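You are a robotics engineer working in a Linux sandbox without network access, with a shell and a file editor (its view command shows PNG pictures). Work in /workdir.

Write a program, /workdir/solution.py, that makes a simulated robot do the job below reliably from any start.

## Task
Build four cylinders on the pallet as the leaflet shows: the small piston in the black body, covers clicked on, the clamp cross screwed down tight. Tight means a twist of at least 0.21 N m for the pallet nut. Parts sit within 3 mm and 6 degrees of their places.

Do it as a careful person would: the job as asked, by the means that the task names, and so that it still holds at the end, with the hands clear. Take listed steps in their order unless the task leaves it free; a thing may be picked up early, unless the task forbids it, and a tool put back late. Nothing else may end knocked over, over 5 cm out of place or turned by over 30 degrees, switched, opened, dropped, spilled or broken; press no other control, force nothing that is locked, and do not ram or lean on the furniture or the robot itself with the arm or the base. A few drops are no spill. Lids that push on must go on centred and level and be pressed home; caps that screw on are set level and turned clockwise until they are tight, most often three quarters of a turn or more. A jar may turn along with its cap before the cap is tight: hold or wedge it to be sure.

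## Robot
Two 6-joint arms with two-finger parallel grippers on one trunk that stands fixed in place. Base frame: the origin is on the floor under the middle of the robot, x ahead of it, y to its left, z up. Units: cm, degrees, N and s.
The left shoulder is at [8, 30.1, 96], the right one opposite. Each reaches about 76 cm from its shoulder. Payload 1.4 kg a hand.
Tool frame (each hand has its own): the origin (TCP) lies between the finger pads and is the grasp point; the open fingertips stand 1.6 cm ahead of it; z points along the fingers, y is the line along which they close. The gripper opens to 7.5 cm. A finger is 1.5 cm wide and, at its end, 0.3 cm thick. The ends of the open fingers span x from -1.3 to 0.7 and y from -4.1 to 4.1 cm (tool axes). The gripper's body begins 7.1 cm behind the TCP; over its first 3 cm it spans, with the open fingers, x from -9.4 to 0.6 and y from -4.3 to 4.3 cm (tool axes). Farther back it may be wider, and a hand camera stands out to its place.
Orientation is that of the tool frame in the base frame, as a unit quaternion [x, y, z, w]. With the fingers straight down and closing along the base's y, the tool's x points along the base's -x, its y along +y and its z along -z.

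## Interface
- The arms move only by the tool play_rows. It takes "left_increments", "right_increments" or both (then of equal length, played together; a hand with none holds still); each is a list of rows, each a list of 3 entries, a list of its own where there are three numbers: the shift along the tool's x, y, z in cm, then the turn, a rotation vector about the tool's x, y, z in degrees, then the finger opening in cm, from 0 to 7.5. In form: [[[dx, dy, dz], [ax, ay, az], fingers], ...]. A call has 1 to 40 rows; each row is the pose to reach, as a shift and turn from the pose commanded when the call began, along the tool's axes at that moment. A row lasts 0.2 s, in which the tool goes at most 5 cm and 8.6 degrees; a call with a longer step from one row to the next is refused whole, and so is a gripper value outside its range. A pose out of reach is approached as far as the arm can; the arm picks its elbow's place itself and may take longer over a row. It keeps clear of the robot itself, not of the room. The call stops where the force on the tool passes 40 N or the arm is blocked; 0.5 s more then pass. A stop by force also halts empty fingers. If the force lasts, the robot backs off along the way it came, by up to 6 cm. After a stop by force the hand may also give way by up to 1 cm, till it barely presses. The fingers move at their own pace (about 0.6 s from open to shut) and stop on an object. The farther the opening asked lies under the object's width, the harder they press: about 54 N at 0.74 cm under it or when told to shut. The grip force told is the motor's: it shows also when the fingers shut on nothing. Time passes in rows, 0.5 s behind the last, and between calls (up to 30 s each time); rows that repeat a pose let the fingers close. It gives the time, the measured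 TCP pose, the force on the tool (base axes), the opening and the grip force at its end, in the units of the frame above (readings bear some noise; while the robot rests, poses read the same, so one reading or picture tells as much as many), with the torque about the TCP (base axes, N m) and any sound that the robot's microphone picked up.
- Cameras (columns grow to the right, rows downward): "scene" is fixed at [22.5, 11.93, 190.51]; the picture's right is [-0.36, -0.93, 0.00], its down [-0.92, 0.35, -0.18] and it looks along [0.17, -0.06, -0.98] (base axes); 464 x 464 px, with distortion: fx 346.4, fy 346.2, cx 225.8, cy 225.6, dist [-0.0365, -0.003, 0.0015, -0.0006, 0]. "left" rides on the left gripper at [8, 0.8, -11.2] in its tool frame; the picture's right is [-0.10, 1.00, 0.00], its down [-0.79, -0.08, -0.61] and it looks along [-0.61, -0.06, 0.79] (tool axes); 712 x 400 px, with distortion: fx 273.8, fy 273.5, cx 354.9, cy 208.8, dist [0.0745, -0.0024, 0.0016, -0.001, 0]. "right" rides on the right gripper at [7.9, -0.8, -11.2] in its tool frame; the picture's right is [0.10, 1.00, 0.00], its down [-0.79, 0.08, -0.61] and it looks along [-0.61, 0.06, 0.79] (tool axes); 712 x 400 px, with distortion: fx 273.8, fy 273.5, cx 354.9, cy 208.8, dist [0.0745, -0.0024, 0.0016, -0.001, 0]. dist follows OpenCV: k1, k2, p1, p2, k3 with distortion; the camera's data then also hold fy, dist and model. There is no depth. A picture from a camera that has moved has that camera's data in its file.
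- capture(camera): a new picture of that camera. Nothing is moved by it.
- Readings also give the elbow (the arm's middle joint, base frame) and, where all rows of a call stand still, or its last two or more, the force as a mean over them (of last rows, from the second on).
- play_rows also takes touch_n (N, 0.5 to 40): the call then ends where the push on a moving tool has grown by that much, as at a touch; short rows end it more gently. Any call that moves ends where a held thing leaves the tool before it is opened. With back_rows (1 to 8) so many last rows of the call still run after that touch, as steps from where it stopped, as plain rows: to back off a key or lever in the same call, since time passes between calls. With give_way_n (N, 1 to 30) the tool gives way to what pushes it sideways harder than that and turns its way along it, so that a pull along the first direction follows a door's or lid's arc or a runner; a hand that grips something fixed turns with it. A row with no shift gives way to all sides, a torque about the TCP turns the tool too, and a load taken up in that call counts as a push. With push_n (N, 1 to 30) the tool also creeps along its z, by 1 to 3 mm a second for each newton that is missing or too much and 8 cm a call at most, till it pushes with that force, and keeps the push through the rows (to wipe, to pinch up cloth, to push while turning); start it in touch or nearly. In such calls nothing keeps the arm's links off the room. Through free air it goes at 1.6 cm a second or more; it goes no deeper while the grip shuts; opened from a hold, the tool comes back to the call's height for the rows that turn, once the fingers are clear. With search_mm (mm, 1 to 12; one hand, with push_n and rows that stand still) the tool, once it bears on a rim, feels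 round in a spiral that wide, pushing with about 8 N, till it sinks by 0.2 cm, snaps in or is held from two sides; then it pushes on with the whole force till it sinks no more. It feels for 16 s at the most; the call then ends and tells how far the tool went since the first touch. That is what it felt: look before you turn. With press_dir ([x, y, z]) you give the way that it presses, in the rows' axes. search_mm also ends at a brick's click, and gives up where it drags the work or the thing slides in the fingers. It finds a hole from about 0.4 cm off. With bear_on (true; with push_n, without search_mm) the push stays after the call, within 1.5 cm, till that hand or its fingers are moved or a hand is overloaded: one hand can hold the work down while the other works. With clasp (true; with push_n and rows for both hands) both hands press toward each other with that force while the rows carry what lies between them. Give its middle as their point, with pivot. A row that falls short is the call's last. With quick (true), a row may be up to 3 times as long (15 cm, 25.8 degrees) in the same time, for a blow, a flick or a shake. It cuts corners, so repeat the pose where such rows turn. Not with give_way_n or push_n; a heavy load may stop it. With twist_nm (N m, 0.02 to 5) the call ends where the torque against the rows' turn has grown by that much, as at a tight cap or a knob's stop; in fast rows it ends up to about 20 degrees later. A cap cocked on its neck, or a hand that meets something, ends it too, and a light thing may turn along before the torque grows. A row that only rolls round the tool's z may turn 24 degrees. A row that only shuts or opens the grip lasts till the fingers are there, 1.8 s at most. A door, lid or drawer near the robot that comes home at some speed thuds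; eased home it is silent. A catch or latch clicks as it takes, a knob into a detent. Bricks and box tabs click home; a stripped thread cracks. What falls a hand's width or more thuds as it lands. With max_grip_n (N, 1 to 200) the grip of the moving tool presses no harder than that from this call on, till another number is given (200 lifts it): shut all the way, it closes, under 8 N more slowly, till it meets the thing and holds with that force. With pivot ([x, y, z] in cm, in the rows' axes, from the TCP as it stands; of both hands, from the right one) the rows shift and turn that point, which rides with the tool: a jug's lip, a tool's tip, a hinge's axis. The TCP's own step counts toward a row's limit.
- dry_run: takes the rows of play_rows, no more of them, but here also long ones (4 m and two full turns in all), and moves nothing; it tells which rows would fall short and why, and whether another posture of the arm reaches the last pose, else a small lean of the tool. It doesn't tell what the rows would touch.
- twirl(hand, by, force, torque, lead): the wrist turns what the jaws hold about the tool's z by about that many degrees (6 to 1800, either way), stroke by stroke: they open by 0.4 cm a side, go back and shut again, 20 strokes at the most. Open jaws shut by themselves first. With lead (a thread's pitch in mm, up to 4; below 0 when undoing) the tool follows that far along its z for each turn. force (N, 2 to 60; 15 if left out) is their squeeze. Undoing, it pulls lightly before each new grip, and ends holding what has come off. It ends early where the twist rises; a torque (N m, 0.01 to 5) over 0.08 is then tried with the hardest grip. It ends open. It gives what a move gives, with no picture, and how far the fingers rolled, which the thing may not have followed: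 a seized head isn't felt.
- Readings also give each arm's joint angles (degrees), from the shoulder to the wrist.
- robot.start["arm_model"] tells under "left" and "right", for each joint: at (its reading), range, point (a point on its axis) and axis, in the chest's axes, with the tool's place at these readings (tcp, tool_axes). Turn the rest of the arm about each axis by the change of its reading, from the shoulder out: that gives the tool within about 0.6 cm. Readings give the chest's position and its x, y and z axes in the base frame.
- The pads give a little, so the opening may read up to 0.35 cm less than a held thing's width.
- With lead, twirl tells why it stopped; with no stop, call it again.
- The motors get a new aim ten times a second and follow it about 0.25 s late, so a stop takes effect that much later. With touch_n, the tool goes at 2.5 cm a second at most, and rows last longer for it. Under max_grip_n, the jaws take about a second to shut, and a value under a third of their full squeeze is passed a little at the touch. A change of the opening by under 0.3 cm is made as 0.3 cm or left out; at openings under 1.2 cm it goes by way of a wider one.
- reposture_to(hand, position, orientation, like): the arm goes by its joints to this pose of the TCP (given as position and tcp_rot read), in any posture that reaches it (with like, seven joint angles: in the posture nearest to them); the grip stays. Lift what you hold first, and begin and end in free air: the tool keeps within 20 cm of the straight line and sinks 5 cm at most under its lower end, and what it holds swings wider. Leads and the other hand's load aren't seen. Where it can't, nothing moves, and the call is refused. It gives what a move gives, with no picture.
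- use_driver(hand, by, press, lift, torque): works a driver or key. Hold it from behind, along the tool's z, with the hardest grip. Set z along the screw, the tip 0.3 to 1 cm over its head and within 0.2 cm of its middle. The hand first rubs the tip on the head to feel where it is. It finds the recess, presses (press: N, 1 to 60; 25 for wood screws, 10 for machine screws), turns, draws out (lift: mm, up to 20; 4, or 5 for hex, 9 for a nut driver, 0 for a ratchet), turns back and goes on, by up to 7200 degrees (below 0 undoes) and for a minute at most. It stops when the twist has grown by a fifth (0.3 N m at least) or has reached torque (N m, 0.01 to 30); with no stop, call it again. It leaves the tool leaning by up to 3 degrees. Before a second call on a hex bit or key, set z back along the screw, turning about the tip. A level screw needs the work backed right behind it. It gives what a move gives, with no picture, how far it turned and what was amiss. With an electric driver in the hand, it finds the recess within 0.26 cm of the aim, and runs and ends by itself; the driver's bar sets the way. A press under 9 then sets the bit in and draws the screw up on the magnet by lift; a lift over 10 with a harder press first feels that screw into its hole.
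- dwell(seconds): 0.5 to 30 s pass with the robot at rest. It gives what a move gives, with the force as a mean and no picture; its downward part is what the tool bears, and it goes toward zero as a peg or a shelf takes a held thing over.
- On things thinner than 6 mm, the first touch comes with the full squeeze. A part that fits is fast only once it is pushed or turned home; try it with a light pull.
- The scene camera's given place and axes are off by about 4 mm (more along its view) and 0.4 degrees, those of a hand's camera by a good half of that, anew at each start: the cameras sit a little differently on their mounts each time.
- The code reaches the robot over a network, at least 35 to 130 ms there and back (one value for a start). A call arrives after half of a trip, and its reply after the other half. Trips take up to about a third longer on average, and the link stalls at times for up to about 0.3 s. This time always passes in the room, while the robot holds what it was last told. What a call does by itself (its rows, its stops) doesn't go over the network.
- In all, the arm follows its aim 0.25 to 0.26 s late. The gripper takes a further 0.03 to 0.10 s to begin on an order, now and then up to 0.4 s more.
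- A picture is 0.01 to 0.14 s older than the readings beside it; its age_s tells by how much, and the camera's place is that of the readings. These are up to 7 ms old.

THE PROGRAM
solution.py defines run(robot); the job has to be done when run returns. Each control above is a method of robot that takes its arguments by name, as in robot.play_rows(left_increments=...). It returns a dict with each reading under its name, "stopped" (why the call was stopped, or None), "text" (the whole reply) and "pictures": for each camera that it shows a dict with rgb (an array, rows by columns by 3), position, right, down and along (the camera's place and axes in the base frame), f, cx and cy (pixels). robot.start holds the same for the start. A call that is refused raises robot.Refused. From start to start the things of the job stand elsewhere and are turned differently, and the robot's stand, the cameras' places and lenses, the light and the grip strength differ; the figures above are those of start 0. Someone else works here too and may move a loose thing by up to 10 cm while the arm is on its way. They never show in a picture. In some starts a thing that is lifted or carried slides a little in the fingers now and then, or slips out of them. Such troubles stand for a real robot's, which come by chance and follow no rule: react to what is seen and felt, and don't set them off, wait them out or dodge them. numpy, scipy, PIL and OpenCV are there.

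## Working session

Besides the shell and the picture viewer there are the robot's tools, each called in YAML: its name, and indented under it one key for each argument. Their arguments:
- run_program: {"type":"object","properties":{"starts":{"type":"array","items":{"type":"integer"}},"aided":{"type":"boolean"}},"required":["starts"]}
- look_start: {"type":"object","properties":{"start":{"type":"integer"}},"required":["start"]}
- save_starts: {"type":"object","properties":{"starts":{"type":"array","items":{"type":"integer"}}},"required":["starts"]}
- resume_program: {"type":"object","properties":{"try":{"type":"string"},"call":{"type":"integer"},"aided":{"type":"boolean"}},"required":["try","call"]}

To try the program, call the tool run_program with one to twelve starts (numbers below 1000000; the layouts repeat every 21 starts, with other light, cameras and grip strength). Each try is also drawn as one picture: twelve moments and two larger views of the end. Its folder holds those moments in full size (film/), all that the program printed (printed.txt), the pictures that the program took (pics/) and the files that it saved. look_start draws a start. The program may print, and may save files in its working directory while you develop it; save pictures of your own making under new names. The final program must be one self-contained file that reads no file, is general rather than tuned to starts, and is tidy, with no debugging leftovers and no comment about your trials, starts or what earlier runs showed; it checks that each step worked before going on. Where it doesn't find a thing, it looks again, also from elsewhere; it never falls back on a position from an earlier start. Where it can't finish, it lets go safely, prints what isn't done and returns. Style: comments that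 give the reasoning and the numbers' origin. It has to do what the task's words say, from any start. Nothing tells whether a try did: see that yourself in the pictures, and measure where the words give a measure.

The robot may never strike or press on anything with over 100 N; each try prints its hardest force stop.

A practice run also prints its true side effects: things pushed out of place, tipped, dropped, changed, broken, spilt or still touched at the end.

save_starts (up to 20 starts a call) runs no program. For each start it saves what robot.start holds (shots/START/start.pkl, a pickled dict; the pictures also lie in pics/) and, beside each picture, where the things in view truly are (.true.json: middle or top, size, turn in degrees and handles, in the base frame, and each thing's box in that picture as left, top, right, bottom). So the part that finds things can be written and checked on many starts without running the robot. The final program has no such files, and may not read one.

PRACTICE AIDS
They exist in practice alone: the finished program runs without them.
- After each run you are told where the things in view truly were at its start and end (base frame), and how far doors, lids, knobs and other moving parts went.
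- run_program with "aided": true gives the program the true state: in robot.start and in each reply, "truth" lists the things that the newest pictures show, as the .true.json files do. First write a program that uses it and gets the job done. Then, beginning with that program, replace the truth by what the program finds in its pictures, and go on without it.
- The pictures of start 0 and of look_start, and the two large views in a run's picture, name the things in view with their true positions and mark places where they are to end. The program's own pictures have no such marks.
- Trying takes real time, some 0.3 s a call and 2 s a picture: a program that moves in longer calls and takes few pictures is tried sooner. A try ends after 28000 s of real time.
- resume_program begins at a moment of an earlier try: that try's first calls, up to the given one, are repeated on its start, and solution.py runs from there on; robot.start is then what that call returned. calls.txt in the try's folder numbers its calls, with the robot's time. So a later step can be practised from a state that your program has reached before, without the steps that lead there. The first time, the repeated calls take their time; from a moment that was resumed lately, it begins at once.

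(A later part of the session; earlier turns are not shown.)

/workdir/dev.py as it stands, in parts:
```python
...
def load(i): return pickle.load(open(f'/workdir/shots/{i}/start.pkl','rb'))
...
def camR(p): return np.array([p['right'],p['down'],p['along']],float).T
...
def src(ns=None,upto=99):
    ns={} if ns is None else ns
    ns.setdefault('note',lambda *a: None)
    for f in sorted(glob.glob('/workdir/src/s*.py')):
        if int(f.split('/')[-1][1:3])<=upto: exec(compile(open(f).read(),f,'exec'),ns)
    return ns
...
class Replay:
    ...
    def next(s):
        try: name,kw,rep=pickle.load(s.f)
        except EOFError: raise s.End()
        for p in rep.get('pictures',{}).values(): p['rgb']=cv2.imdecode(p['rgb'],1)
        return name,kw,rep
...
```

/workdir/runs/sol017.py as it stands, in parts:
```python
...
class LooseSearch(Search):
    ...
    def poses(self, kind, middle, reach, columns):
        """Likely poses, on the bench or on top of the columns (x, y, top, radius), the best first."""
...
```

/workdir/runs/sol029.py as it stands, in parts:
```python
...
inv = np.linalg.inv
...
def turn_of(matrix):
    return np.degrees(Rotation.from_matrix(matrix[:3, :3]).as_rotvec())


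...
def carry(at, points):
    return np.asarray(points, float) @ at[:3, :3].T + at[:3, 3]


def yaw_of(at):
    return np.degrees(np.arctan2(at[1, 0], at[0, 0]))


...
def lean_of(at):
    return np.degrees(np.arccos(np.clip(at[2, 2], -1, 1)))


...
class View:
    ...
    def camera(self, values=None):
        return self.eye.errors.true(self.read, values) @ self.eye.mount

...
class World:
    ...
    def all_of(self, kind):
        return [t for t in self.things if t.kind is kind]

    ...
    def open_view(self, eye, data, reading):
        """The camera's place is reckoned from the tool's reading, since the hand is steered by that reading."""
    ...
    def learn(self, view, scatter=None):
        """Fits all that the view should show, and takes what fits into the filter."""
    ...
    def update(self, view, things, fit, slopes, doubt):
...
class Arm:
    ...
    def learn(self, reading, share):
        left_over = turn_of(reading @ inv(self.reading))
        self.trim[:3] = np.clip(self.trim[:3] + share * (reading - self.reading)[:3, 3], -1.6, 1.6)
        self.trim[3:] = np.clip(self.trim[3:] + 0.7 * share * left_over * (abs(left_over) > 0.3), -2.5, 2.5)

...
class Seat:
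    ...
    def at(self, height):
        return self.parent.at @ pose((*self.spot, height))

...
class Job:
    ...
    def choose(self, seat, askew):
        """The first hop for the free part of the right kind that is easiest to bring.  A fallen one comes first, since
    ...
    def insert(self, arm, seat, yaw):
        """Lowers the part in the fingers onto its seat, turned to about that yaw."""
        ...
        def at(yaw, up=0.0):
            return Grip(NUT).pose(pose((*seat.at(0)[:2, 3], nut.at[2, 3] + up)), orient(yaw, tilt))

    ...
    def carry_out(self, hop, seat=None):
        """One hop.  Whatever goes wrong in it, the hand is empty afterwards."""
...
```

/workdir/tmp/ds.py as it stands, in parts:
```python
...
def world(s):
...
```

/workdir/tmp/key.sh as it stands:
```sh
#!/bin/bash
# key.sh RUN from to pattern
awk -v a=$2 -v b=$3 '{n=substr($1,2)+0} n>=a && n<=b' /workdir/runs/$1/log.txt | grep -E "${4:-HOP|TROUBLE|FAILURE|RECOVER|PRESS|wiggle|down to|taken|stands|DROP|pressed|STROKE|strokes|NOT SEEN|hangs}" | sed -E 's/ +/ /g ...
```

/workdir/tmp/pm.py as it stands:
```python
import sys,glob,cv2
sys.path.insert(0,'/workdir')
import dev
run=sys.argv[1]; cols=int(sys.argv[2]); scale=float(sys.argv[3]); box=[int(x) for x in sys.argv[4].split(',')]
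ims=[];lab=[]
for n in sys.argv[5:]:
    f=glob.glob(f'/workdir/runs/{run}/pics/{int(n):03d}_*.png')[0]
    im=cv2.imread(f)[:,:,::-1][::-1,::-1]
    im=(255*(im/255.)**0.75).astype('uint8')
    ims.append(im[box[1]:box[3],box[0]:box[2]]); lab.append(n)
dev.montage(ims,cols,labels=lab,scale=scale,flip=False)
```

View /workdir/tmp/a.png

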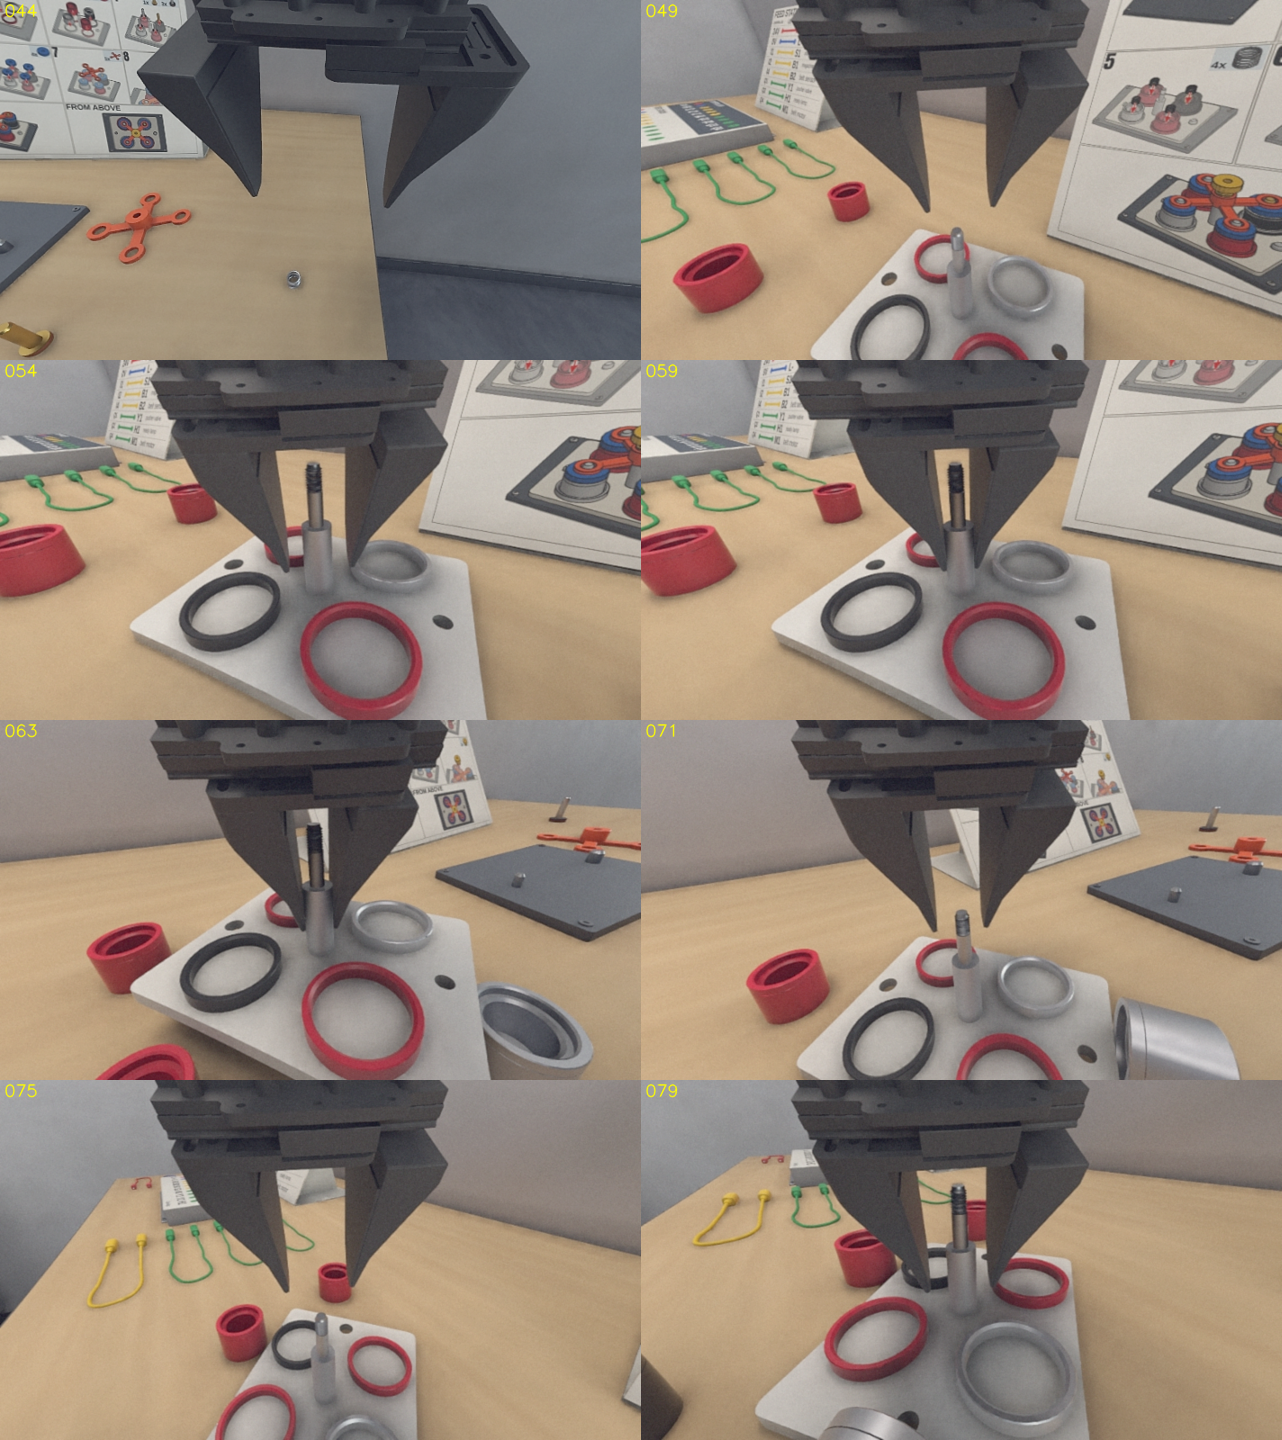

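```bash
cd /workdir; cat runs/028_start2104/pics/044_right.json; echo; cat tmp/same.py; cat src/s40_fit.py | sed -n 1,70p
```

```text
{"position": [40.53, -32.52, 104.64], "right": [-0.038, 0.9991, -0.0197], "down": [0.6421, 0.0395, 0.7656], "along": [0.7657, 0.0164, -0.643], "f": 273.8, "cx": 354.9, "cy": 208.8, "fy": 273.5, "dist": [0.0745, -0.0024, 0.0016, -0.001, 0], "model": "radial", "age_s": 0.047}
import sys,runpy,time; sys.path.insert(0,'/workdir')
from dev import *
cv2.setNumThreads(1)
G=runpy.run_path('/workdir/solution.py')
r=Replay('/workdir/runs/'+sys.argv[1]); nxt=r.next; last={}; worst=[0,0]
def n():
    out=nxt(); last['kw']=out[1]; return out
r.next=n
flat=lambda kw: np.array([x for k in kw if k.endswith('increments') for row in kw[k] for x in (*row[0],*row[1],row[2])])
class W:
    start=r.start; Refused=r.Refused
    def __getattr__(s,name):
        def call(**kw):
            rep=getattr(r,name)(**kw); a,b=flat(kw),flat(last['kw'])
            d=abs(a-b).max(initial=0) if a.shape==b.shape else 99
            if d>worst[0]: worst[:]=d,r.n
            return rep
        return call
t=time.process_time()
try: G['run'](W())
except Replay.End: print('ended early')
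print(sys.argv[1],'calls',r.n,'largest difference',worst,'cpu %.0f'%(time.process_time()-t))
# ---------------------------------------------------------------- fitting solids to a picture


class Picture:
    """One camera picture, with its lens, and its colours scaled so that the bench top is WOOD."""

    def __init__(self, data, gain=None):
        self.focal, self.middle = np.array([data["f"], data["fy"]]), np.array([data["cx"], data["cy"]])
        self.lens = np.array(data["dist"], float)
        axes = np.array([data["right"], data["down"], data["along"]], float).T
        self.read = pose(data["position"], Rotation.from_matrix(axes).as_matrix())
        self.raw = data["rgb"]
        self.height, self.width = self.raw.shape[:2]
        # The wood is by far the largest thing of its hue: red over green over blue, by moderate steps.
        r, g, b = (cv2.blur(self.raw, (3, 3))[::3, ::3].reshape(-1, 3) + 1.0).T
        wood = (r > 1.05 * g) & (r < 1.6 * g) & (g > 1.15 * b) & (g < 2.1 * b) & (r > 50)
        if wood.mean() > (0.02 if gain is None else 0.12):
            gain = COLOUR[WOOD] / [np.median(r[wood]), np.median(g[wood]), np.median(b[wood])]
        self.gain = np.ones(3, np.float32) if gain is None else np.float32(gain)
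        self.expose(self.raw * self.gain)

    def expose(self, rgb):
        """A lens blurs light, not grey levels.
        Only in light (about their square) does a blurred edge stay in place."""
        self.light = cv2.GaussianBlur(rgb ** 2, (0, 0), 0.6)
        self.rgb = np.sqrt(self.light)

    def project(self, points):
        x, y = np.moveaxis(points[..., :2] / np.maximum(points[..., 2:], 1e-3), -1, 0)
        k1, k2, p1, p2, _ = self.lens
        rr = x * x + y * y
        # Far outside the picture the lens polynomial folds back, so it is held at its value for r^2 = 4.
        held = np.minimum(rr, 4.0)
        k = 1 + k1 * held + k2 * held * held
        near = rr < 4.0
        bent = np.stack([x * k + near * (2 * p1 * x * y + p2 * (rr + 2 * x * x)),
                         y * k + near * (p1 * (rr + 2 * y * y) + 2 * p2 * x * y)], -1)
        return bent * self.focal + self.middle

    def rays(self, pixels):
        pixels = np.asarray(pixels, float).reshape(-1, 2)
        rays = np.c_[(pixels - self.middle) / self.focal, np.ones(len(pixels))]
        for _ in range(5):
            rays[:, :2] += 0.85 * (pixels - self.project(rays)) / self.focal
        return rays

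    def inside(self, pixels, margin=2):
        return ((pixels >= margin) & (pixels <= [self.width - 1 - margin, self.height - 1 - margin])).all(-1)

    def sample(self, image, pixels):
        flat = pixels.reshape(len(pixels), -1, 2).astype(np.float32)
        found = cv2.remap(image, flat[..., 0], flat[..., 1], cv2.INTER_CUBIC, borderMode=cv2.BORDER_REPLICATE)
        return found.reshape(pixels.shape[:-1] + image.shape[2:])

    def pull(self, points, normals):
        """How many pixels points move along their normals in the picture, per cm along the camera's axes."""
        here = self.project(points)
        return np.stack([((self.project(points + 1e-3 * e) - here) * normals).sum(1) for e in np.eye(3)], 1) * 1e3


def drift(before, after):
    """By how many pixels the scene has moved between two pictures.  The fingers and their load move with the camera."""
    a, b = [cv2.GaussianBlur(cv2.cvtColor(data["rgb"], cv2.COLOR_RGB2GRAY), (0, 0), 1.0) for data in (before, after)]
    corners = cv2.goodFeaturesToTrack(a, 40, 0.05, 15, blockSize=11)
    if corners is None:
        return 0.0
    return float(np.percentile(norm(cv2.calcOpticalFlowPyrLK(a, b, corners, None)[0] - corners, axis=-1), 75))


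def pixel_slopes(points, pull, frame):
```

```bash
cd /workdir; cat src/s30_parts.py
```

```text
# ---------------------------------------------------------------- the parts
# Sizes are measured from hand-camera pictures.  Each part's frame has its origin in the middle of its underside.

TABLE_Z = 74.0
BASE_TOP = 1.0
DECK = 0.8
BODY_TOP = 3.18
BORE_FLOOR = 0.4
HEAD_TOP = 0.72
PLUG = 0.52
COVER_TOP = 1.39
HUB_TOP = 2.2
SHOULDER = 4.95
POST_TOP = 8.1
PINS = ((6.6, 0.0), (-6.6, 0.0))
# The pallet's x points to its large hole.  The leaflet wants each body in the ring of its own colour.
NESTS = (((3.4, 3.4), BLACK), ((3.4, -3.4), RED), ((-3.4, -3.4), SILVER), ((-3.4, 3.4), RED))
# The lowest edge of a standing part shows this far above the surface that it stands on.
FOOT = 0.03


class Kind:
    """One sort of part.

    columns: upright cylinders (x, y, radius, top) that contain it.
    grip: its width, and the usual and the greatest height of the lowest finger corner over its underside.
    press: the opening at which both fingertips stand on it, and the height of the face that they stand on.
    period: the turn that leaves it looking the same; 0 for a round part.
    """

    def __init__(self, name, count, shape, columns, grip=(0, 0, 0), press=None, period=0):
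        self.name, self.count, self.shape, self.period = name, count, shape, period
        self.columns = np.array(columns, float)
        (self.width, *self.finger_heights), self.press = grip, press
        self.radius = (norm(self.columns[:, :2], axis=1) + self.columns[:, 2]).max()
        self.height = self.columns[:, 3].max()
        self.rims = np.concatenate([ring(r, z, 12) + at for _, profile, at in shape.lathes for r, z in profile if r]
                                   + [np.array(line) for line in shape.lines])
        self.probes, self.around, self.leans, self.rights, self.core = [], None, (), 0, []
        self.close_up = shape

    def shows(self, around, *probes):
        """What tells it in a picture: points of bare wood round it, and groups of points with their colour."""
        self.around, self.probes = np.array(around, float), [(colour, np.array(at, float)) for colour, at in probes]
        return self

    def falls(self, leans, rights, *core):
        """The leans at which it may come to rest after a fall, and groups of points inside it with their colour.  Let
        go at a lean of up to rights, it stands up by itself; that is some way short of where it would topple."""
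        self.leans, self.rights = leans, rights
        # Each group is kept with the share of it that should show the colour.  The whole part should show as new.
        self.core = [(colour, np.array(at, float), 0.6) for colour, at in core]
        self.core.append(("new", np.concatenate([at for _, at in core]), 0.3))
        return self

    def lowest(self, at):
        return carry(at, self.rims)[:, 2].min()

    def fallen(self, at):
        """Whether a part at this pose does anything but stand on the bench."""
        return np.radians(lean_of(at)) * self.radius > 0.3 or at[2, 3] > TABLE_Z + 0.45


def plate_columns(half_x, half_y, top):
    """A rectangle, filled with columns that stand out of it by 0.3 cm at most."""
    return [(x, y, 1.3, top) for x in np.linspace(1 - half_x, half_x - 1, int(half_x) + 2)
            for y in np.linspace(1 - half_y, half_y - 1, int(half_y) + 2)]


def frame_points(half_x, half_y, z):
    return [(x * half_x, y * half_y, z) for x in (-1, -0.5, 0, 0.5, 1) for y in (-1, -0.4, 0.4, 1)
            if 1 in (abs(x), abs(y))]


def near_side(radius):
    """Bench points round the foot of a round part, on the side of the camera (its +x)."""
    return ring(radius, 0, 9, -100, 100)


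def make_pins():
    shape = Shape()
    for at, r in zip(PINS, (0.595, 0.395)):
        shape.lathe(STEEL, [(r, BASE_TOP), (r, 2.22), (r - 0.16, 2.51), (0, 2.51)], at)
    return shape


def make_plate(shape):
    return shape.slab(PLATE, rounded(10.0, 7.2, 0.2), FOOT, BASE_TOP)


def make_base():
    shape = make_plate(make_pins())
    for x in (-9.2, 9.2):
        for y in (-6.4, 6.4):
            shape.lathe(STEEL, [(0.38, 1.21), (0, 1.21)], (x, y))
    columns = plate_columns(10.0, 7.2, 1.2) + [(x, y, 0.6, 2.5) for x, y in PINS]
    return Kind("base plate", 1, shape, columns, period=360).shows(
        frame_points(12.2, 9.2, 0), ("dark grey", frame_points(8.2, 5.6, 1) + frame_points(4, 3, 1)))


def make_pallet():
    shape = Shape().slab(WHITE, rounded(7.91, 6.2, 0.5), FOOT, DECK)
    for at, stuff in NESTS:
        shape.lathe(stuff, [(2.45, DECK), (2.45, 1.56), (2.18, 1.56), (2.06, 1.44), (2.06, DECK)], at)
    for at, r in zip(PINS, (0.645, 0.445)):
        shape.lathe(HOLE, [(r, DECK + 0.005), (0, DECK + 0.005)], at)
    shape.lathe(SILVER, [(0.8, DECK), (0.8, SHOULDER), (0.4, SHOULDER), (0.4, 7.8), (0.295, POST_TOP), (0, POST_TOP)])
    columns = (plate_columns(7.9, 6.2, DECK) + [(x, y, 2.45, 1.56) for (x, y), _ in NESTS]
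               + [(0, 0, 0.8, SHOULDER), (0, 0, 0.4, POST_TOP)])
    white = [(x, y, DECK) for (x, y), _ in NESTS] + [(0, 4.5, DECK), (0, -4.5, DECK)]
    red = np.concatenate([ring(2.25, 1.2, 8) + (*at, 0) for at, stuff in NESTS if stuff == RED])
    kind = Kind("pallet", 1, shape, columns, (1.6, 2.2, 3.8), (2.8, DECK), 360)
    kind.shows(frame_points(9.2, 7.5, 0), ("white", white), ("not wood", frame_points(7.0, 5.3, DECK)))
    return kind.falls((0, 9), 0, ("white", white + frame_points(7.0, 5.3, DECK)), ("near red", red))


def make_body(name, count, stuff, top, wall, anywhere):
    bore = 0.995 if stuff == BLACK else 1.295
    shape = Shape().lathe(stuff, [(0, FOOT), (1.98, FOOT), (1.98, BODY_TOP), (1.61, BODY_TOP), (1.61, 2.72),
                                  (bore + 0.19, 2.72), (bore, 2.53), (bore, BORE_FLOOR), (0, BORE_FLOOR)])
    beside = np.r_[ring(2.7, BODY_TOP, 2, 90), ring(2.7, 2.0, 2, 90)]
    kind = Kind(name, count, shape, [(0, 0, 2.0, 3.2)], (4.0, 1.1, 2.2), (3.3, BODY_TOP))
    kind.shows(near_side(2.7), (top, np.r_[ring(1.7, BODY_TOP, 10), ring(0.8, BODY_TOP, 3)]),
               (wall, ring(1.7, 0.8, 7, -70, 70)), ("not " + (top if stuff == SILVER else wall), beside))
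    return kind.falls((0, 25, 55, 90, 180), 36, (anywhere, rings(1.75, 0.25, 1.6, 2.95)))


def make_piston(name, count, head, radius, rod, colours, *probes):
    shape = Shape().lathe(head, [(0, FOOT), (radius, FOOT), (radius, HEAD_TOP), (0, HEAD_TOP)])
    shape.lathe(rod, [(0.495, HEAD_TOP), (0.495, 4.46), (0.365, 4.6), (0, 4.6)])
    columns = [(0, 0, radius, HEAD_TOP), (0, 0, 0.5, 4.6)]
    kind = Kind(name, count, shape, columns, (1.0, 3.15, 3.85)).shows(near_side(radius + 0.6), *probes)
    core = zip(colours, (rings(radius - 0.1, 0.1, 0.6), rings(0.35, 1.5, 2.5, 3.5, 4.4)))
    return kind.falls((0, 25, 60, 80, 98, 115), 15, *core)


def make_cross():
    shape = Shape().lathe(ORANGE, [(0.46, FOOT), (1.29, FOOT), (1.29, HUB_TOP), (0.46, HUB_TOP), (0.46, FOOT)])
    columns, spots, gaps = [(0, 0, 1.3, HUB_TOP)], [], []
    for (x, y), _ in NESTS:
        shape.lathe(ORANGE, [(0.735, FOOT), (1.29, FOOT), (1.29, 0.6), (0.735, 0.6), (0.735, FOOT)], (x, y))
        out, across = unit(np.array([x, y])), unit(np.array([-y, x]))
        arm = [out * a + across * b for a, b in ((1, -0.585), (3.9, -0.585), (3.9, 0.585), (1, 0.585))]
        shape.slab(ORANGE, np.array(arm), FOOT, 0.6)
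        columns += [(x, y, 1.3, 0.6)] + [(*(out * a), 0.7, 0.6) for a in (1.6, 2.4, 3.2)]
        spots += [(*(out * a + across * b), 0.4) for a, b in ((2.0, 0), (3.4, 0), (4.8, 1.0), (4.8, -1.0), (5.8, 0))]
        gaps += [(*(out * 6.9), 0), (*(out + across) * 2.9, 0)]
    kind = Kind("clamp cross", 1, shape, columns, (2.6, 0.8, 1.3), (1.7, HUB_TOP), 90)
    return kind.shows(gaps, ("orange", spots)).falls((0, 12), 0, ("orange", spots))


BASE, PALLET, CROSS = make_base(), make_pallet(), make_cross()
# Under a lamp the black body's top shines as brightly as the silver one's.  Only their walls tell them apart.
BODIES = {RED: make_body("red body", 2, RED, "red", "red", "red"),
          BLACK: make_body("black body", 1, BLACK, "colourless", "coal", "black"),
          SILVER: make_body("silver body", 1, SILVER, "grey", "mirror", "metal")}
LARGE_PISTON = make_piston("large piston", 3, BLACK, 1.245, STEEL, ("black or seal", "metal"),
                           ("black", ring(0.9, 0.6, 9, -130, 130)), ("not black", ring(1.6, 2.6, 2, 90)))
SMALL_PISTON = make_piston("small piston", 1, BRASS, 0.94, BRASS, ("brass or seal", "brass or seal"),
                           ("brass", np.r_[ring(0.6, 0.5, 4, -100, 100), np.outer((1.5, 2.2, 2.9, 3.6, 4.2), UP)]),
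                           ("not brass", np.r_[ring(1.1, 2.8, 2, 90), ring(1.1, 3.6, 2, 90)]))
PISTONS = (LARGE_PISTON, SMALL_PISTON)
# In the fingers the red seal stands out from the black head, and its edges mustn't be taken for the head's.
LARGE_PISTON.close_up = copy.deepcopy(LARGE_PISTON.shape).lathe(RED, [(1.255, 0.21), (1.255, 0.51)])

SPRING = Kind("spring", 4, Shape().lathe(COIL, [(0, FOOT), (0.8, FOOT), (0.8, 1.48), (0, 1.48)]),
              [(0, 0, 0.8, 1.6)], (1.6, 0.35, 0.6))
SPRING.shows(np.r_[near_side(1.35), ring(1.35, 1.2, 2, 90), [(-1.4, 0, 1.6)]],
             ("steel", np.r_[ring(0.6, 0.35, 4, -90, 90), ring(0.6, 0.8, 4, 45), ring(0.6, 1.3, 6)]))
SPRING.falls((0, 90), 30, ("steel", rings(0.6, 0.25, 0.75, 1.25)))

COVER = Kind("cover", 4, Shape().lathe(BLUE, [(0.535, FOOT), (1.53, FOOT), (1.53, PLUG), (1.975, PLUG),
                                              (1.975, COVER_TOP), (0.535, COVER_TOP), (0.535, FOOT)]),
             [(0, 0, 2.0, 1.4)], (4.0, 0.62, 0.62), (2.5, COVER_TOP))
COVER.shows(near_side(2.6), ("blue", np.r_[ring(1.65, 1.3, 10), ring(1.0, 1.4, 4)]))
COVER.falls((0, 22, 90, 158, 180), 72, ("blue", np.r_[rings(1.75, 0.7, 1.2), rings(1.3, 0.2)]))

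NUT = Kind("nut", 1, Shape().lathe(YELLOW, [(0.43, FOOT), (0.98, FOOT), (0.98, 0.35), (0.745, 0.35), (0.745, 1.45),
                                            (1.57, 1.45), (1.57, 2.6), (0.43, 2.6), (0.43, FOOT)]),
           [(0, 0, 1.6, 2.6)], (3.2, 1.0, 1.6))
NUT.shows(near_side(2.1), ("yellow", np.r_[ring(1.25, 2.5, 10), ring(1.3, 1.7, 3, -60, 60)]))
NUT.falls((0, 25, 68, 90, 180), 22, ("yellow", np.r_[rings(1.35, 1.65, 2.4), rings(0.7, 0.2)]))

# Large and plain things come first, so that their pieces aren't taken for small ones.
KINDS = [BASE, PALLET, CROSS, COVER, *BODIES.values(), NUT, LARGE_PISTON, SMALL_PISTON, SPRING]
PIN_PAIR, BARE_PLATE = make_pins(), make_plate(Shape())
# Only the pallet is heavy enough to bend the arm (N).
PALLET_WEIGHT = 2.0
TABLE = Shape().block(WOOD, [(x, y, z) for x in (-200, 200) for y in (-200, 200) for z in (-3, 0)])
```

```bash
cd /workdir; sed -n 60,140p dev.py; cat > tmp/fake.py <<'E'
"""Replays the survey of a final-build run from its saved pictures."""
import sys,glob,json,pickle; sys.path.insert(0,'/workdir')
from dev import *
np.set_printoptions(suppress=True,precision=2,linewidth=200)
cv2.setNumThreads(1)
def survey(run,ref,verbose=True,ns=None):
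    G=src(ns or {'note':(lambda *a: print(*a)) if verbose else (lambda *a:None)})
    start=Replay('/workdir/runs/'+ref).start
    files=sorted(glob.glob(f'/workdir/runs/{run}/pics/*.png'))
    P=[]
    for f in files:
        d=json.load(open(f[:-4]+'.json')); d['file']=f; P.append((f.split('_')[-1][:-4],d))
    return G,start,P
if __name__=='__main__':
    G,start,P=survey(sys.argv[1],sys.argv[2])
    print([(c,d['file'].split('/')[-1]) for c,d in P[:30]])
E
python tmp/fake.py 028_start2104 029_start2104; head -42 runs/028_start2104/calls.txt | awk '{printf "%s | ", $0} NR%6==0{print ""}'
```

```text
    st=np.array(fit.poses)[e.owner]; X=np.einsum('kij,kj->ki',st[:,:3,:3],e.own)+st[:,:3,3]
    for uv,f,c in zip(pic.project(X),fit.found,e.change):
        col=((0,255,0) if c else (0,255,255)) if f else ((255,0,255) if c else (255,255,255))
        cv2.circle(im,tuple(np.rint(((uv+0.5)*s-0.5)*8).astype(int)),int(max(4,2.5*s)),col,-1,cv2.LINE_AA,3)
    return im
def pics2(run,start):
    L=pickle.load(open(f'/workdir/runs/{run:03d}_start{start}/log.pkl','rb'))
    return {e[1]:e[3] for e in L if e[0]=='pic'},L
class Replay:
    replay=True
    class Refused(Exception): pass
    class End(BaseException): pass
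    def __init__(s,folder,upto=10**9):
        s.f=open(folder+'/rec.pkl','rb'); s.n=0; s.t=0; s.upto=upto; s.start=s.next()[2]
    def next(s):
        try: name,kw,rep=pickle.load(s.f)
        except EOFError: raise s.End()
        for p in rep.get('pictures',{}).values(): p['rgb']=cv2.imdecode(p['rgb'],1)
        return name,kw,rep
    def __getattr__(s,name):
        def call(**kw):
            s.n+=1
            if s.n>s.upto: raise s.End()
            n,k,rep=s.next()
            if n!=name: print('replay diverges at',s.n,name,n); raise s.End()
            if 'refused' in rep: raise s.Refused(rep['refused'])
            s.t=rep.get('t',s.t); return rep
        return call
def records(folder):
    r=Replay(folder); out=[('start',{},r.start)]
    try:
        while 1: out.append(r.next())
    except r.End: return out
def looks(folder,ns,cols=2,crop=None,scale=.5,name='/workdir/tmp/a.png'):
    ims=[cv2.imread('%s/look/%04d.jpg'%(folder,n))[:,:,::-1] for n in ns]
    if crop: ims=[i[crop[0]:crop[1],crop[2]:crop[3]] for i in ims]
    montage([cv2.resize(i,None,fx=scale,fy=scale,interpolation=cv2.INTER_AREA if scale<1 else cv2.INTER_CUBIC) for i in ims],cols,name,ns,flip=False)
def scatter(panels,cols,xl,yl,size=220,name='/workdir/tmp/a.png'):
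    ims=[]
    for title,X,Y,C in panels:
        im=np.full((size,size,3),255,np.uint8); f=lambda x,y:(int((x-xl[0])/(xl[1]-xl[0])*(size-1)),int((yl[1]-y)/(yl[1]-yl[0])*(size-1)))
        for y in np.arange(np.ceil(yl[0]*2)/2,yl[1],.5): cv2.line(im,f(xl[0],y),f(xl[1],y),(200,200,200) if y else (0,0,0))
        cv2.line(im,f(0,yl[0]),f(0,yl[1]),(0,0,0)); cv2.rectangle(im,(0,0),(size-1,size-1),(0,0,0))
        for x,y,c in zip(X,Y,C): cv2.circle(im,f(x,y),1,[(220,0,0),(0,150,0),(0,0,255)][c],-1)
        cv2.putText(im,title,(4,14),0,.45,(0,0,0)); ims.append(im)
    montage(ims,cols,name,flip=False)
[('left', '000_left.png'), ('right', '000_right.png'), ('scene', '000_scene.png'), ('left', '005_left.png'), ('left', '006_left.png'), ('left', '008_left.png'), ('left', '009_left.png'), ('left', '011_left.png'), ('left', '012_left.png'), ('left', '015_left.png'), ('left', '016_left.png'), ('left', '018_left.png'), ('left', '019_left.png'), ('left', '021_left.png'), ('left', '022_left.png'), ('right', '026_right.png'), ('right', '027_right.png'), ('right', '029_right.png'), ('right', '030_right.png'), ('right', '033_right.png'), ('right', '034_right.png'), ('right', '036_right.png'), ('right', '037_right.png'), ('right', '039_right.png'), ('right', '040_right.png'), ('right', '043_right.png'), ('right', '044_right.png'), ('left', '048_left.png'), ('left', '049_left.png'), ('left', '053_left.png')]
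1 1.4 s play_rows | 2 2.9 s play_rows | 3 5.8 s play_rows | 4 5.9 s capture | 5 6.0 s capture | 6 7.5 s play_rows | 
7 7.7 s capture | 8 7.8 s capture | 9 9.3 s play_rows | 10 9.4 s capture | 11 9.6 s capture | 12 11.4 s play_rows | 
13 11.6 s capture | 14 11.7 s capture | 15 13.8 s play_rows | 16 13.9 s capture | 17 14.1 s capture | 18 15.7 s play_rows | 
19 15.9 s capture | 20 16.0 s capture | 21 17.7 s play_rows | 22 20.6 s play_rows | 23 20.7 s capture | 24 20.9 s capture | 
25 22.4 s play_rows | 26 22.5 s capture | 27 22.7 s capture | 28 24.1 s play_rows | 29 24.3 s capture | 30 24.4 s capture | 
31 26.4 s play_rows | 32 26.6 s capture | 33 26.7 s capture | 34 28.8 s play_rows | 35 28.9 s capture | 36 29.1 s capture | 
37 30.7 s play_rows | 38 30.9 s capture | 39 31.0 s capture | 40 32.7 s play_rows | 41 45.3 s play_rows | 42 45.5 s capture | 
```

```bash
cd /workdir; cat > tmp/fake.py <<'E'
"""Replays the survey of a final-build run from its saved pictures."""
import sys,glob,json,pickle; sys.path.insert(0,'/workdir')
from dev import *
np.set_printoptions(suppress=True,precision=2,linewidth=200)
cv2.setNumThreads(1)
def pictures(run):
    P=[]
    for f in sorted(glob.glob(f'/workdir/runs/{run}/pics/*.png'))[3:]:
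        d=json.load(open(f[:-4]+'.json')); d['file']=f; P.append((f.split('_')[-1][:-4],d))
    return P
def loaded(d): return {**d,'rgb':cv2.imread(d['file'])[:,:,::-1].copy()}
class Fake:
    class Refused(Exception): pass
    def __init__(s,G,start,P):
        s.G,s.start,s.P,s.rep=G,start,list(P),dict(start,stopped=None,text='')
        s.mount={h:G['inv'](G['pose'](start[h+'_position'],Rot.from_quat(start[h+'_tcp_rot']).as_matrix()))@G['Picture'](start['pictures'][h]).read for h in('left','right')}
    def reading(s,h,d):
        return s.G['pose'](d['position'],Rot.from_matrix(camR(d)).as_matrix())@s.G['inv'](s.mount[h])
    def play_rows(s,**kw):
        h,d=s.P[0]; at=s.reading(h,d)
        s.rep.update({h+'_position':at[:3,3],h+'_tcp_rot':Rot.from_matrix(at[:3,:3]).as_quat()}); return s.rep
    def capture(s,camera):
        h,d=s.P.pop(0); assert h==camera; return {'pictures':{h:loaded(d)}}
def survey(run,ref,verbose=True):
    G=src({'note':(lambda *a: print(*[x for x in a if 1])) if verbose else (lambda *a:None)})
    r=Fake(G,Replay('/workdir/runs/'+ref).start,pictures(run)); job=G['Job'](r); job.survey(); return G,r,job
if __name__=='__main__':
    G,r,job=survey(sys.argv[1],sys.argv[2],False)
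    for t in job.world.things: print(t.kind.name,t.at[:2,3],t.misses,np.round(t.shades,2))
    hop=job.choose(G['Seat'](G['PALLET'],job.world.all_of(G['BASE'])[0],(0,0),1.0,2.51),0)
    print(hop.cost,hop.goal[:3,3],G['yaw_of'](hop.goal))
E
python tmp/fake.py 028_start2104 029_start2104
```

```text
base plate [56.39 12.14] 0 []
clamp cross [61.49 -6.56] 0 []
cover [44.85  1.38] 0 []
large piston [ 71.81 -18.9 ] 0 []
large piston [34.08 -8.53] 0 []
small piston [47.52 -5.92] 0 []
spring [ 45.43 -20.19] 0 []
cover [ 34.56 -21.4 ] 0 []
large piston [38.61  5.66] 0 []
spring [39.78 -8.45] 0 []
pallet [60.06 34.95] 0 [0.3  0.18 0.25 0.19]
cover [41.11 16.66] 0 []
cover [35.69 36.01] 0 []
spring [36.76 23.81] 0 []
red body [50.32 51.63] 0 []
red body [61.74 53.69] 0 []
black body [39.43 44.84] 0 [0.34]
silver body [46.24 36.33] 0 []
nut [ 43.47 -30.56] 0 []
spring [ 54.66 -29.25] 0 []
7.542674573714737 [55. 43. 74.] 35.36836536473497
```

```bash
cd /workdir; cat > tmp/f2.py <<'E'
import sys; sys.path.insert(0,'/workdir/tmp')
from fake import *
old=Fake.play_rows
def pr(s,**kw):
    rep=old(s,**kw)
    for k,v in kw.items():
        if k.endswith('increments'): rep[k.split('_')[0]+'_gripper_width']=max(1.51,v[-1][2])
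    return rep
Fake.play_rows=pr
G,r,job=survey('028_start2104','029_start2104',False)
globals().update({k:G[k] for k in 'inv carry yaw_of lean_of turn_of norm'.split()})
w=job.world; sb=w.all_of(G['BODIES'][G['SILVER']])[0]
L=G['World'].learn
def l(self,view,scatter=None):
    b=view.camera()@inv(view.eye.mount); L(self,view,scatter); a=view.camera()@inv(view.eye.mount)
    print('look, next',r.P[0][1]['file'][-12:],'tool before',b[:3,3],'shift',(a-b)[:3,3],turn_of(a@inv(b)),{t.kind.name:(round(view.shares[t],2),view.counts[t]) for t in view.shares})
    if view.eye.load:
        p=a@view.eye.hold; print('   pallet',p[:3,3],yaw_of(p),lean_of(p),'silver in pallet frame',carry(inv(p),sb.at[:3,3]), 'seen', sb in view.poses and view.poses[sb][:3,3])
G['World'].learn=l
hop=job.choose(G['Seat'](G['PALLET'],job.world.all_of(G['BASE'])[0],(0,0),1.0,2.51),0)
print(hop.goal[:3,3],yaw_of(hop.goal))
try: job.carry_out(hop)
except Exception as e: print('exc',e)
E
python tmp/f2.py
```

```text
[59. 37. 74.] 25.32486451959769
look, next 053_left.png tool before [60.11 34.79 85.24] shift [ 0.06 -0.11 -0.06] [-0.29  0.15 -0.  ] {'pallet': (np.float64(0.91), np.float64(489.05000000000086)), 'red body': (np.float64(0.99), np.float64(55.49999999999996))}
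look, next 058_left.png tool before [60.01 34.85 77.68] shift [-0.02 -0.03 -0.  ] [-0.07  0.04 -0.01] {'pallet': (np.float64(0.93), np.float64(761.0500000000011)), 'red body': (np.float64(0.93), np.float64(43.14999999999997))}
look, next 062_left.png tool before [59.6  34.84 77.91] shift [ 0.   -0.01 -0.03] [-0.06  0.02  0.  ] {'pallet': (np.float64(0.92), np.float64(777.1500000000015)), 'red body': (np.float64(0.96), np.float64(60.24999999999995))}
   pallet [59.64 34.91 74.19] 105.46454487940693 1.0370180202355848 silver in pallet frame [ 4.79 12.88 -0.43] seen False
look, next 070_left.png tool before [53.65 42.78 80.76] shift [-0.06 -0.03  0.04] [0.01 0.1  0.02] {'pallet': (np.float64(0.95), np.float64(766.0000000000022)), 'base plate': (np.float64(0.94), np.float64(152.85000000000028)), 'silver body': (np.float64(0.36), np.float64(36.749999999999886)), 'red body': (np.float64(1.0), np.float64(64.54999999999993))}
   pallet [53.67 42.7  77.12] 40.30501344942527 0.5858166782502371 silver in pallet frame [-10.15  -0.06  -3.21] seen False
look, next 074_left.png tool before [54.45 43.09 82.2 ] shift [-0.01  0.03 -0.01] [0.01 0.   0.07] {'pallet': (np.float64(0.09), np.float64(774.3000000000017)), 'base plate': (np.float64(0.93), np.float64(138.35000000000022)), 'silver body': (np.float64(0.26), np.float64(36.74999999999993)), 'red body': (np.float64(1.0), np.float64(53.34999999999996))}
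   pallet [54.73 43.11 78.52] 40.76632404091222 2.845071332215301 silver in pallet frame [-11.43   0.53  -4.02] seen False
look, next 078_left.png tool before [54.06 43.05 85.54] shift [0. 0. 0.] [-0. -0.  0.] {'pallet': (np.float64(0.11), np.float64(773.4500000000018)), 'red body': (np.float64(0.0), np.float64(0.0))}
   pallet [54.12 43.12 81.86] 125.54840204874955 0.5975229610615943 silver in pallet frame [-0.89 10.72 -7.91] seen False
look, next 084_left.png tool before [53.9  43.02 77.77] shift [-0.04  0.05  0.02] [-0.03  0.06  0.  ] {'pallet': (np.float64(0.22), np.float64(766.7000000000011)), 'red body': (np.float64(1.0), np.float64(1.2999999999999998)), 'black body': (np.float64(1.0), np.float64(23.0))}
   pallet [53.91 43.14 74.1 ] 125.61544152188348 0.6636167275785138 silver in pallet frame [-1.09 10.59 -0.2 ] seen False
look, next 088_left.png tool before [53.93 43.06 77.88] shift [-0.02  0.   -0.03] [-0.05  0.01  0.02] {'pallet': (np.float64(0.44), np.float64(770.2000000000021)), 'red body': (np.float64(0.46), np.float64(9.450000000000001)), 'black body': (np.float64(1.0), np.float64(24.0))}
exc something is under the pallet
```

```bash
cd /workdir; ls runs/028_start2104/pics | grep png | awk -F_ '$1>=169 && $1<=330' | tr '\n' ' '; python tmp/pm.py 028_start2104 4 0.45 0,0,712,400 169 171 174 176 178 181 183 185 188 190 192 195 197 199 
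```

```text
169_left.png 171_left.png 174_left.png 176_left.png 178_left.png 181_left.png 183_left.png 185_left.png 188_left.png 190_left.png 192_left.png 195_left.png 197_left.png 199_left.png 201_left.png 204_left.png 206_left.png 208_left.png 210_left.png 213_left.png 215_left.png 217_left.png 220_left.png 222_left.png 224_left.png 226_left.png 228_left.png 231_left.png 233_left.png 235_left.png 237_left.png 239_left.png 242_left.png 244_left.png 246_left.png 248_left.png 250_left.png 253_left.png 255_left.png 257_left.png 259_left.png 261_left.png 264_left.png 266_left.png 268_left.png 270_left.png 272_left.png 274_left.png 277_left.png 279_left.png 281_left.png 283_left.png 285_left.png 287_left.png 290_left.png 292_left.png 294_left.png 296_left.png 298_left.png 300_left.png 303_left.png 305_left.png 307_left.png 309_left.png 311_left.png 313_left.png 315_left.png 318_left.png 320_left.png 322_left.png 324_left.png 326_left.png 328_left.png 330_left.png 
```

View /workdir/tmp/a.png

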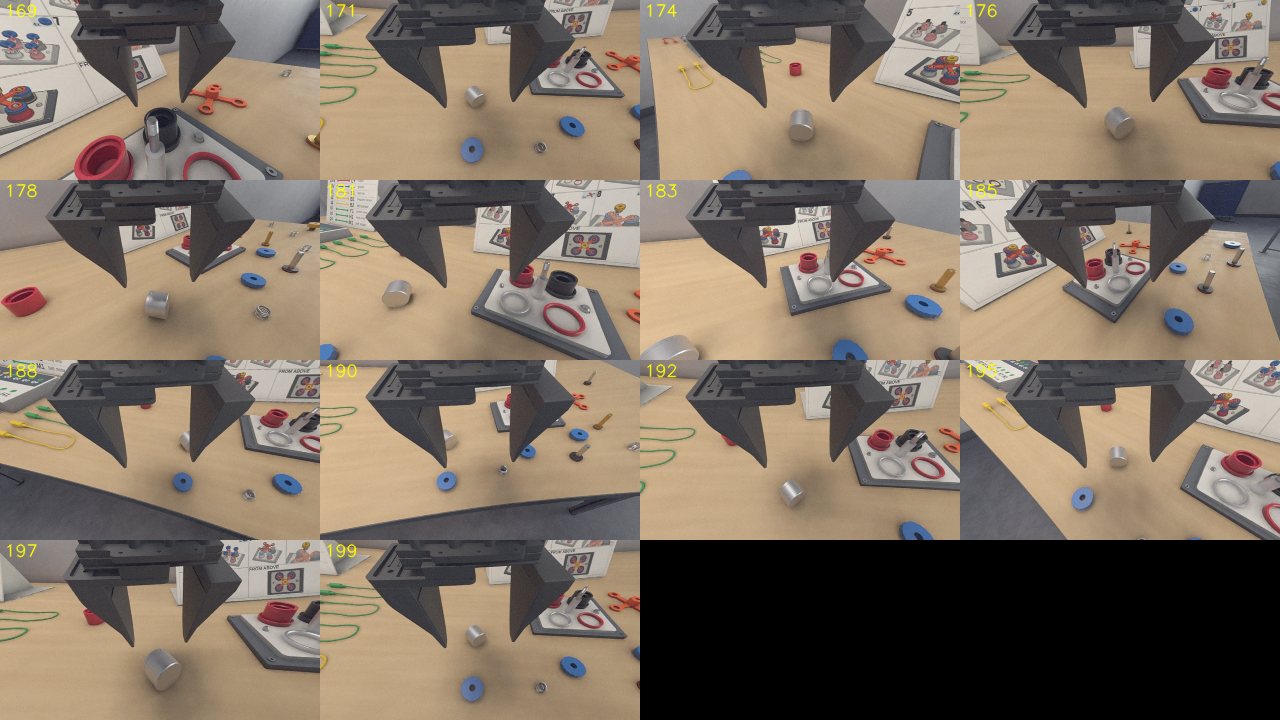

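```bash
cd /workdir; ls runs/029_start2104/state; tmp/key.sh 029_start2104 0 330 'HOP' 130; cat > tmp/f3.py <<'E'
import sys; sys.path.insert(0,'/workdir/tmp')
from fake import *
def world(ref,state,note=print):
    G=src({'note':note})
    start=Replay('/workdir/runs/'+ref).start
    r=Fake(G,start,[]); job=G['Job'](r); w=job.world
    S=pickle.load(open(f'/workdir/runs/{ref}/state/{state}.pkl','rb')); w.doubt,w.bare,w.safe=S['doubt'],S['bare'],S['safe']
    KN={k.name:k for k in G['KINDS']}
    for d in S['things']:
        t=G['Thing'](KN[d['kind']],d['at'],d['slot']); vars(t).update({**d,'kind':t.kind}); w.things.append(t)
    for a,d in zip(job.arms,S['arms']):
        a.aim,a.opening,a.eye.mount,a.eye.given_mount,a.eye.gain,a.errors.values,a.errors.posture=[d[k] for k in 'aim opening mount given gain values posture'.split()]
    def view(run,n,opening=7.5,scatter=None):
        h,d=next((h,d) for h,d in pictures(run) if d['file'].split('/')[-1].startswith('%03d_'%n))
        arm=job.arms[h=='right']; arm.eye.opening=opening
        v=w.open_view(arm.eye,loaded(d),r.reading(h,d)); w.learn(v,scatter); return v
    return G,job,w,view
E
```

```text
135.pkl
163.pkl
184.pkl
211.pkl
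233.pkl
254.pkl
274.pkl
304.pkl
325.pkl
363.pkl
386.pkl
40.pkl
409.pkl
457.pkl
499.pkl
531.pkl
562.pkl
585.pkl
94.pkl
[40 34] HOP pallet [59.96 34.98] left cost 7.5 tilt 25 yaw 45 Grip lean 0 to 0 [59. 37. 74.] False
[65 66] HOP pallet [58.93 37.02] left cost .8 tilt 25 yaw 50 Grip lean 0 to 0 [56.32 12.2 75.] True
[94 94] HOP red body [50.2 51.68] left cost 2.0 tilt 20 yaw 25 Grip lean 0 to 0 [59.77 15.59 75.8] True
[135 145] HOP black body [39.35 44.9] left cost 2.8 tilt 25 yaw 25 Grip lean 0 to 0 [59.78 8.86 75.8] True
[163 172] HOP silver body [45.96 36.39] left cost .0 tilt 25 yaw 10 Grip lean 0 to 0 [52.96 15.64 75.8] True
[184 196] HOP red body [61.63 53.74] left cost .6 tilt 35 yaw 25 Grip lean 0 to 0 [52.97 8.82 75.8] True
[211 226] HOP small piston [47.51 -5.87] left cost .2 tilt 30 yaw -40 Grip lean 0 to 0 [59.73 8.87 76.2] True
[233 251] HOP large piston [34.08 -8.48] left cost .0 tilt 25 yaw -55 Grip lean 0 to 0 [59.73 15.68 76.2] True
[254 277] HOP large piston [38.61 5.7] left cost .0 tilt 20 yaw -35 Grip lean 0 to 0 [52.94 8.84 76.2] True
[274 299] HOP large piston [71.85 -18.85] right cost 2.6 tilt 50 yaw 10 Grip lean 0 to 0 [52.89 15.67 76.2] True
[304 332] HOP spring [39.77 -8.44] left cost .2 tilt 30 yaw -50 Grip lean 0 to 0 [59.77 8.93 78.98] True
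[325 361] HOP spring [36.75 23.64] left cost .0 tilt 25 yaw -10 Grip lean 0 to 0 [59.72 15.65 78.98] True
```

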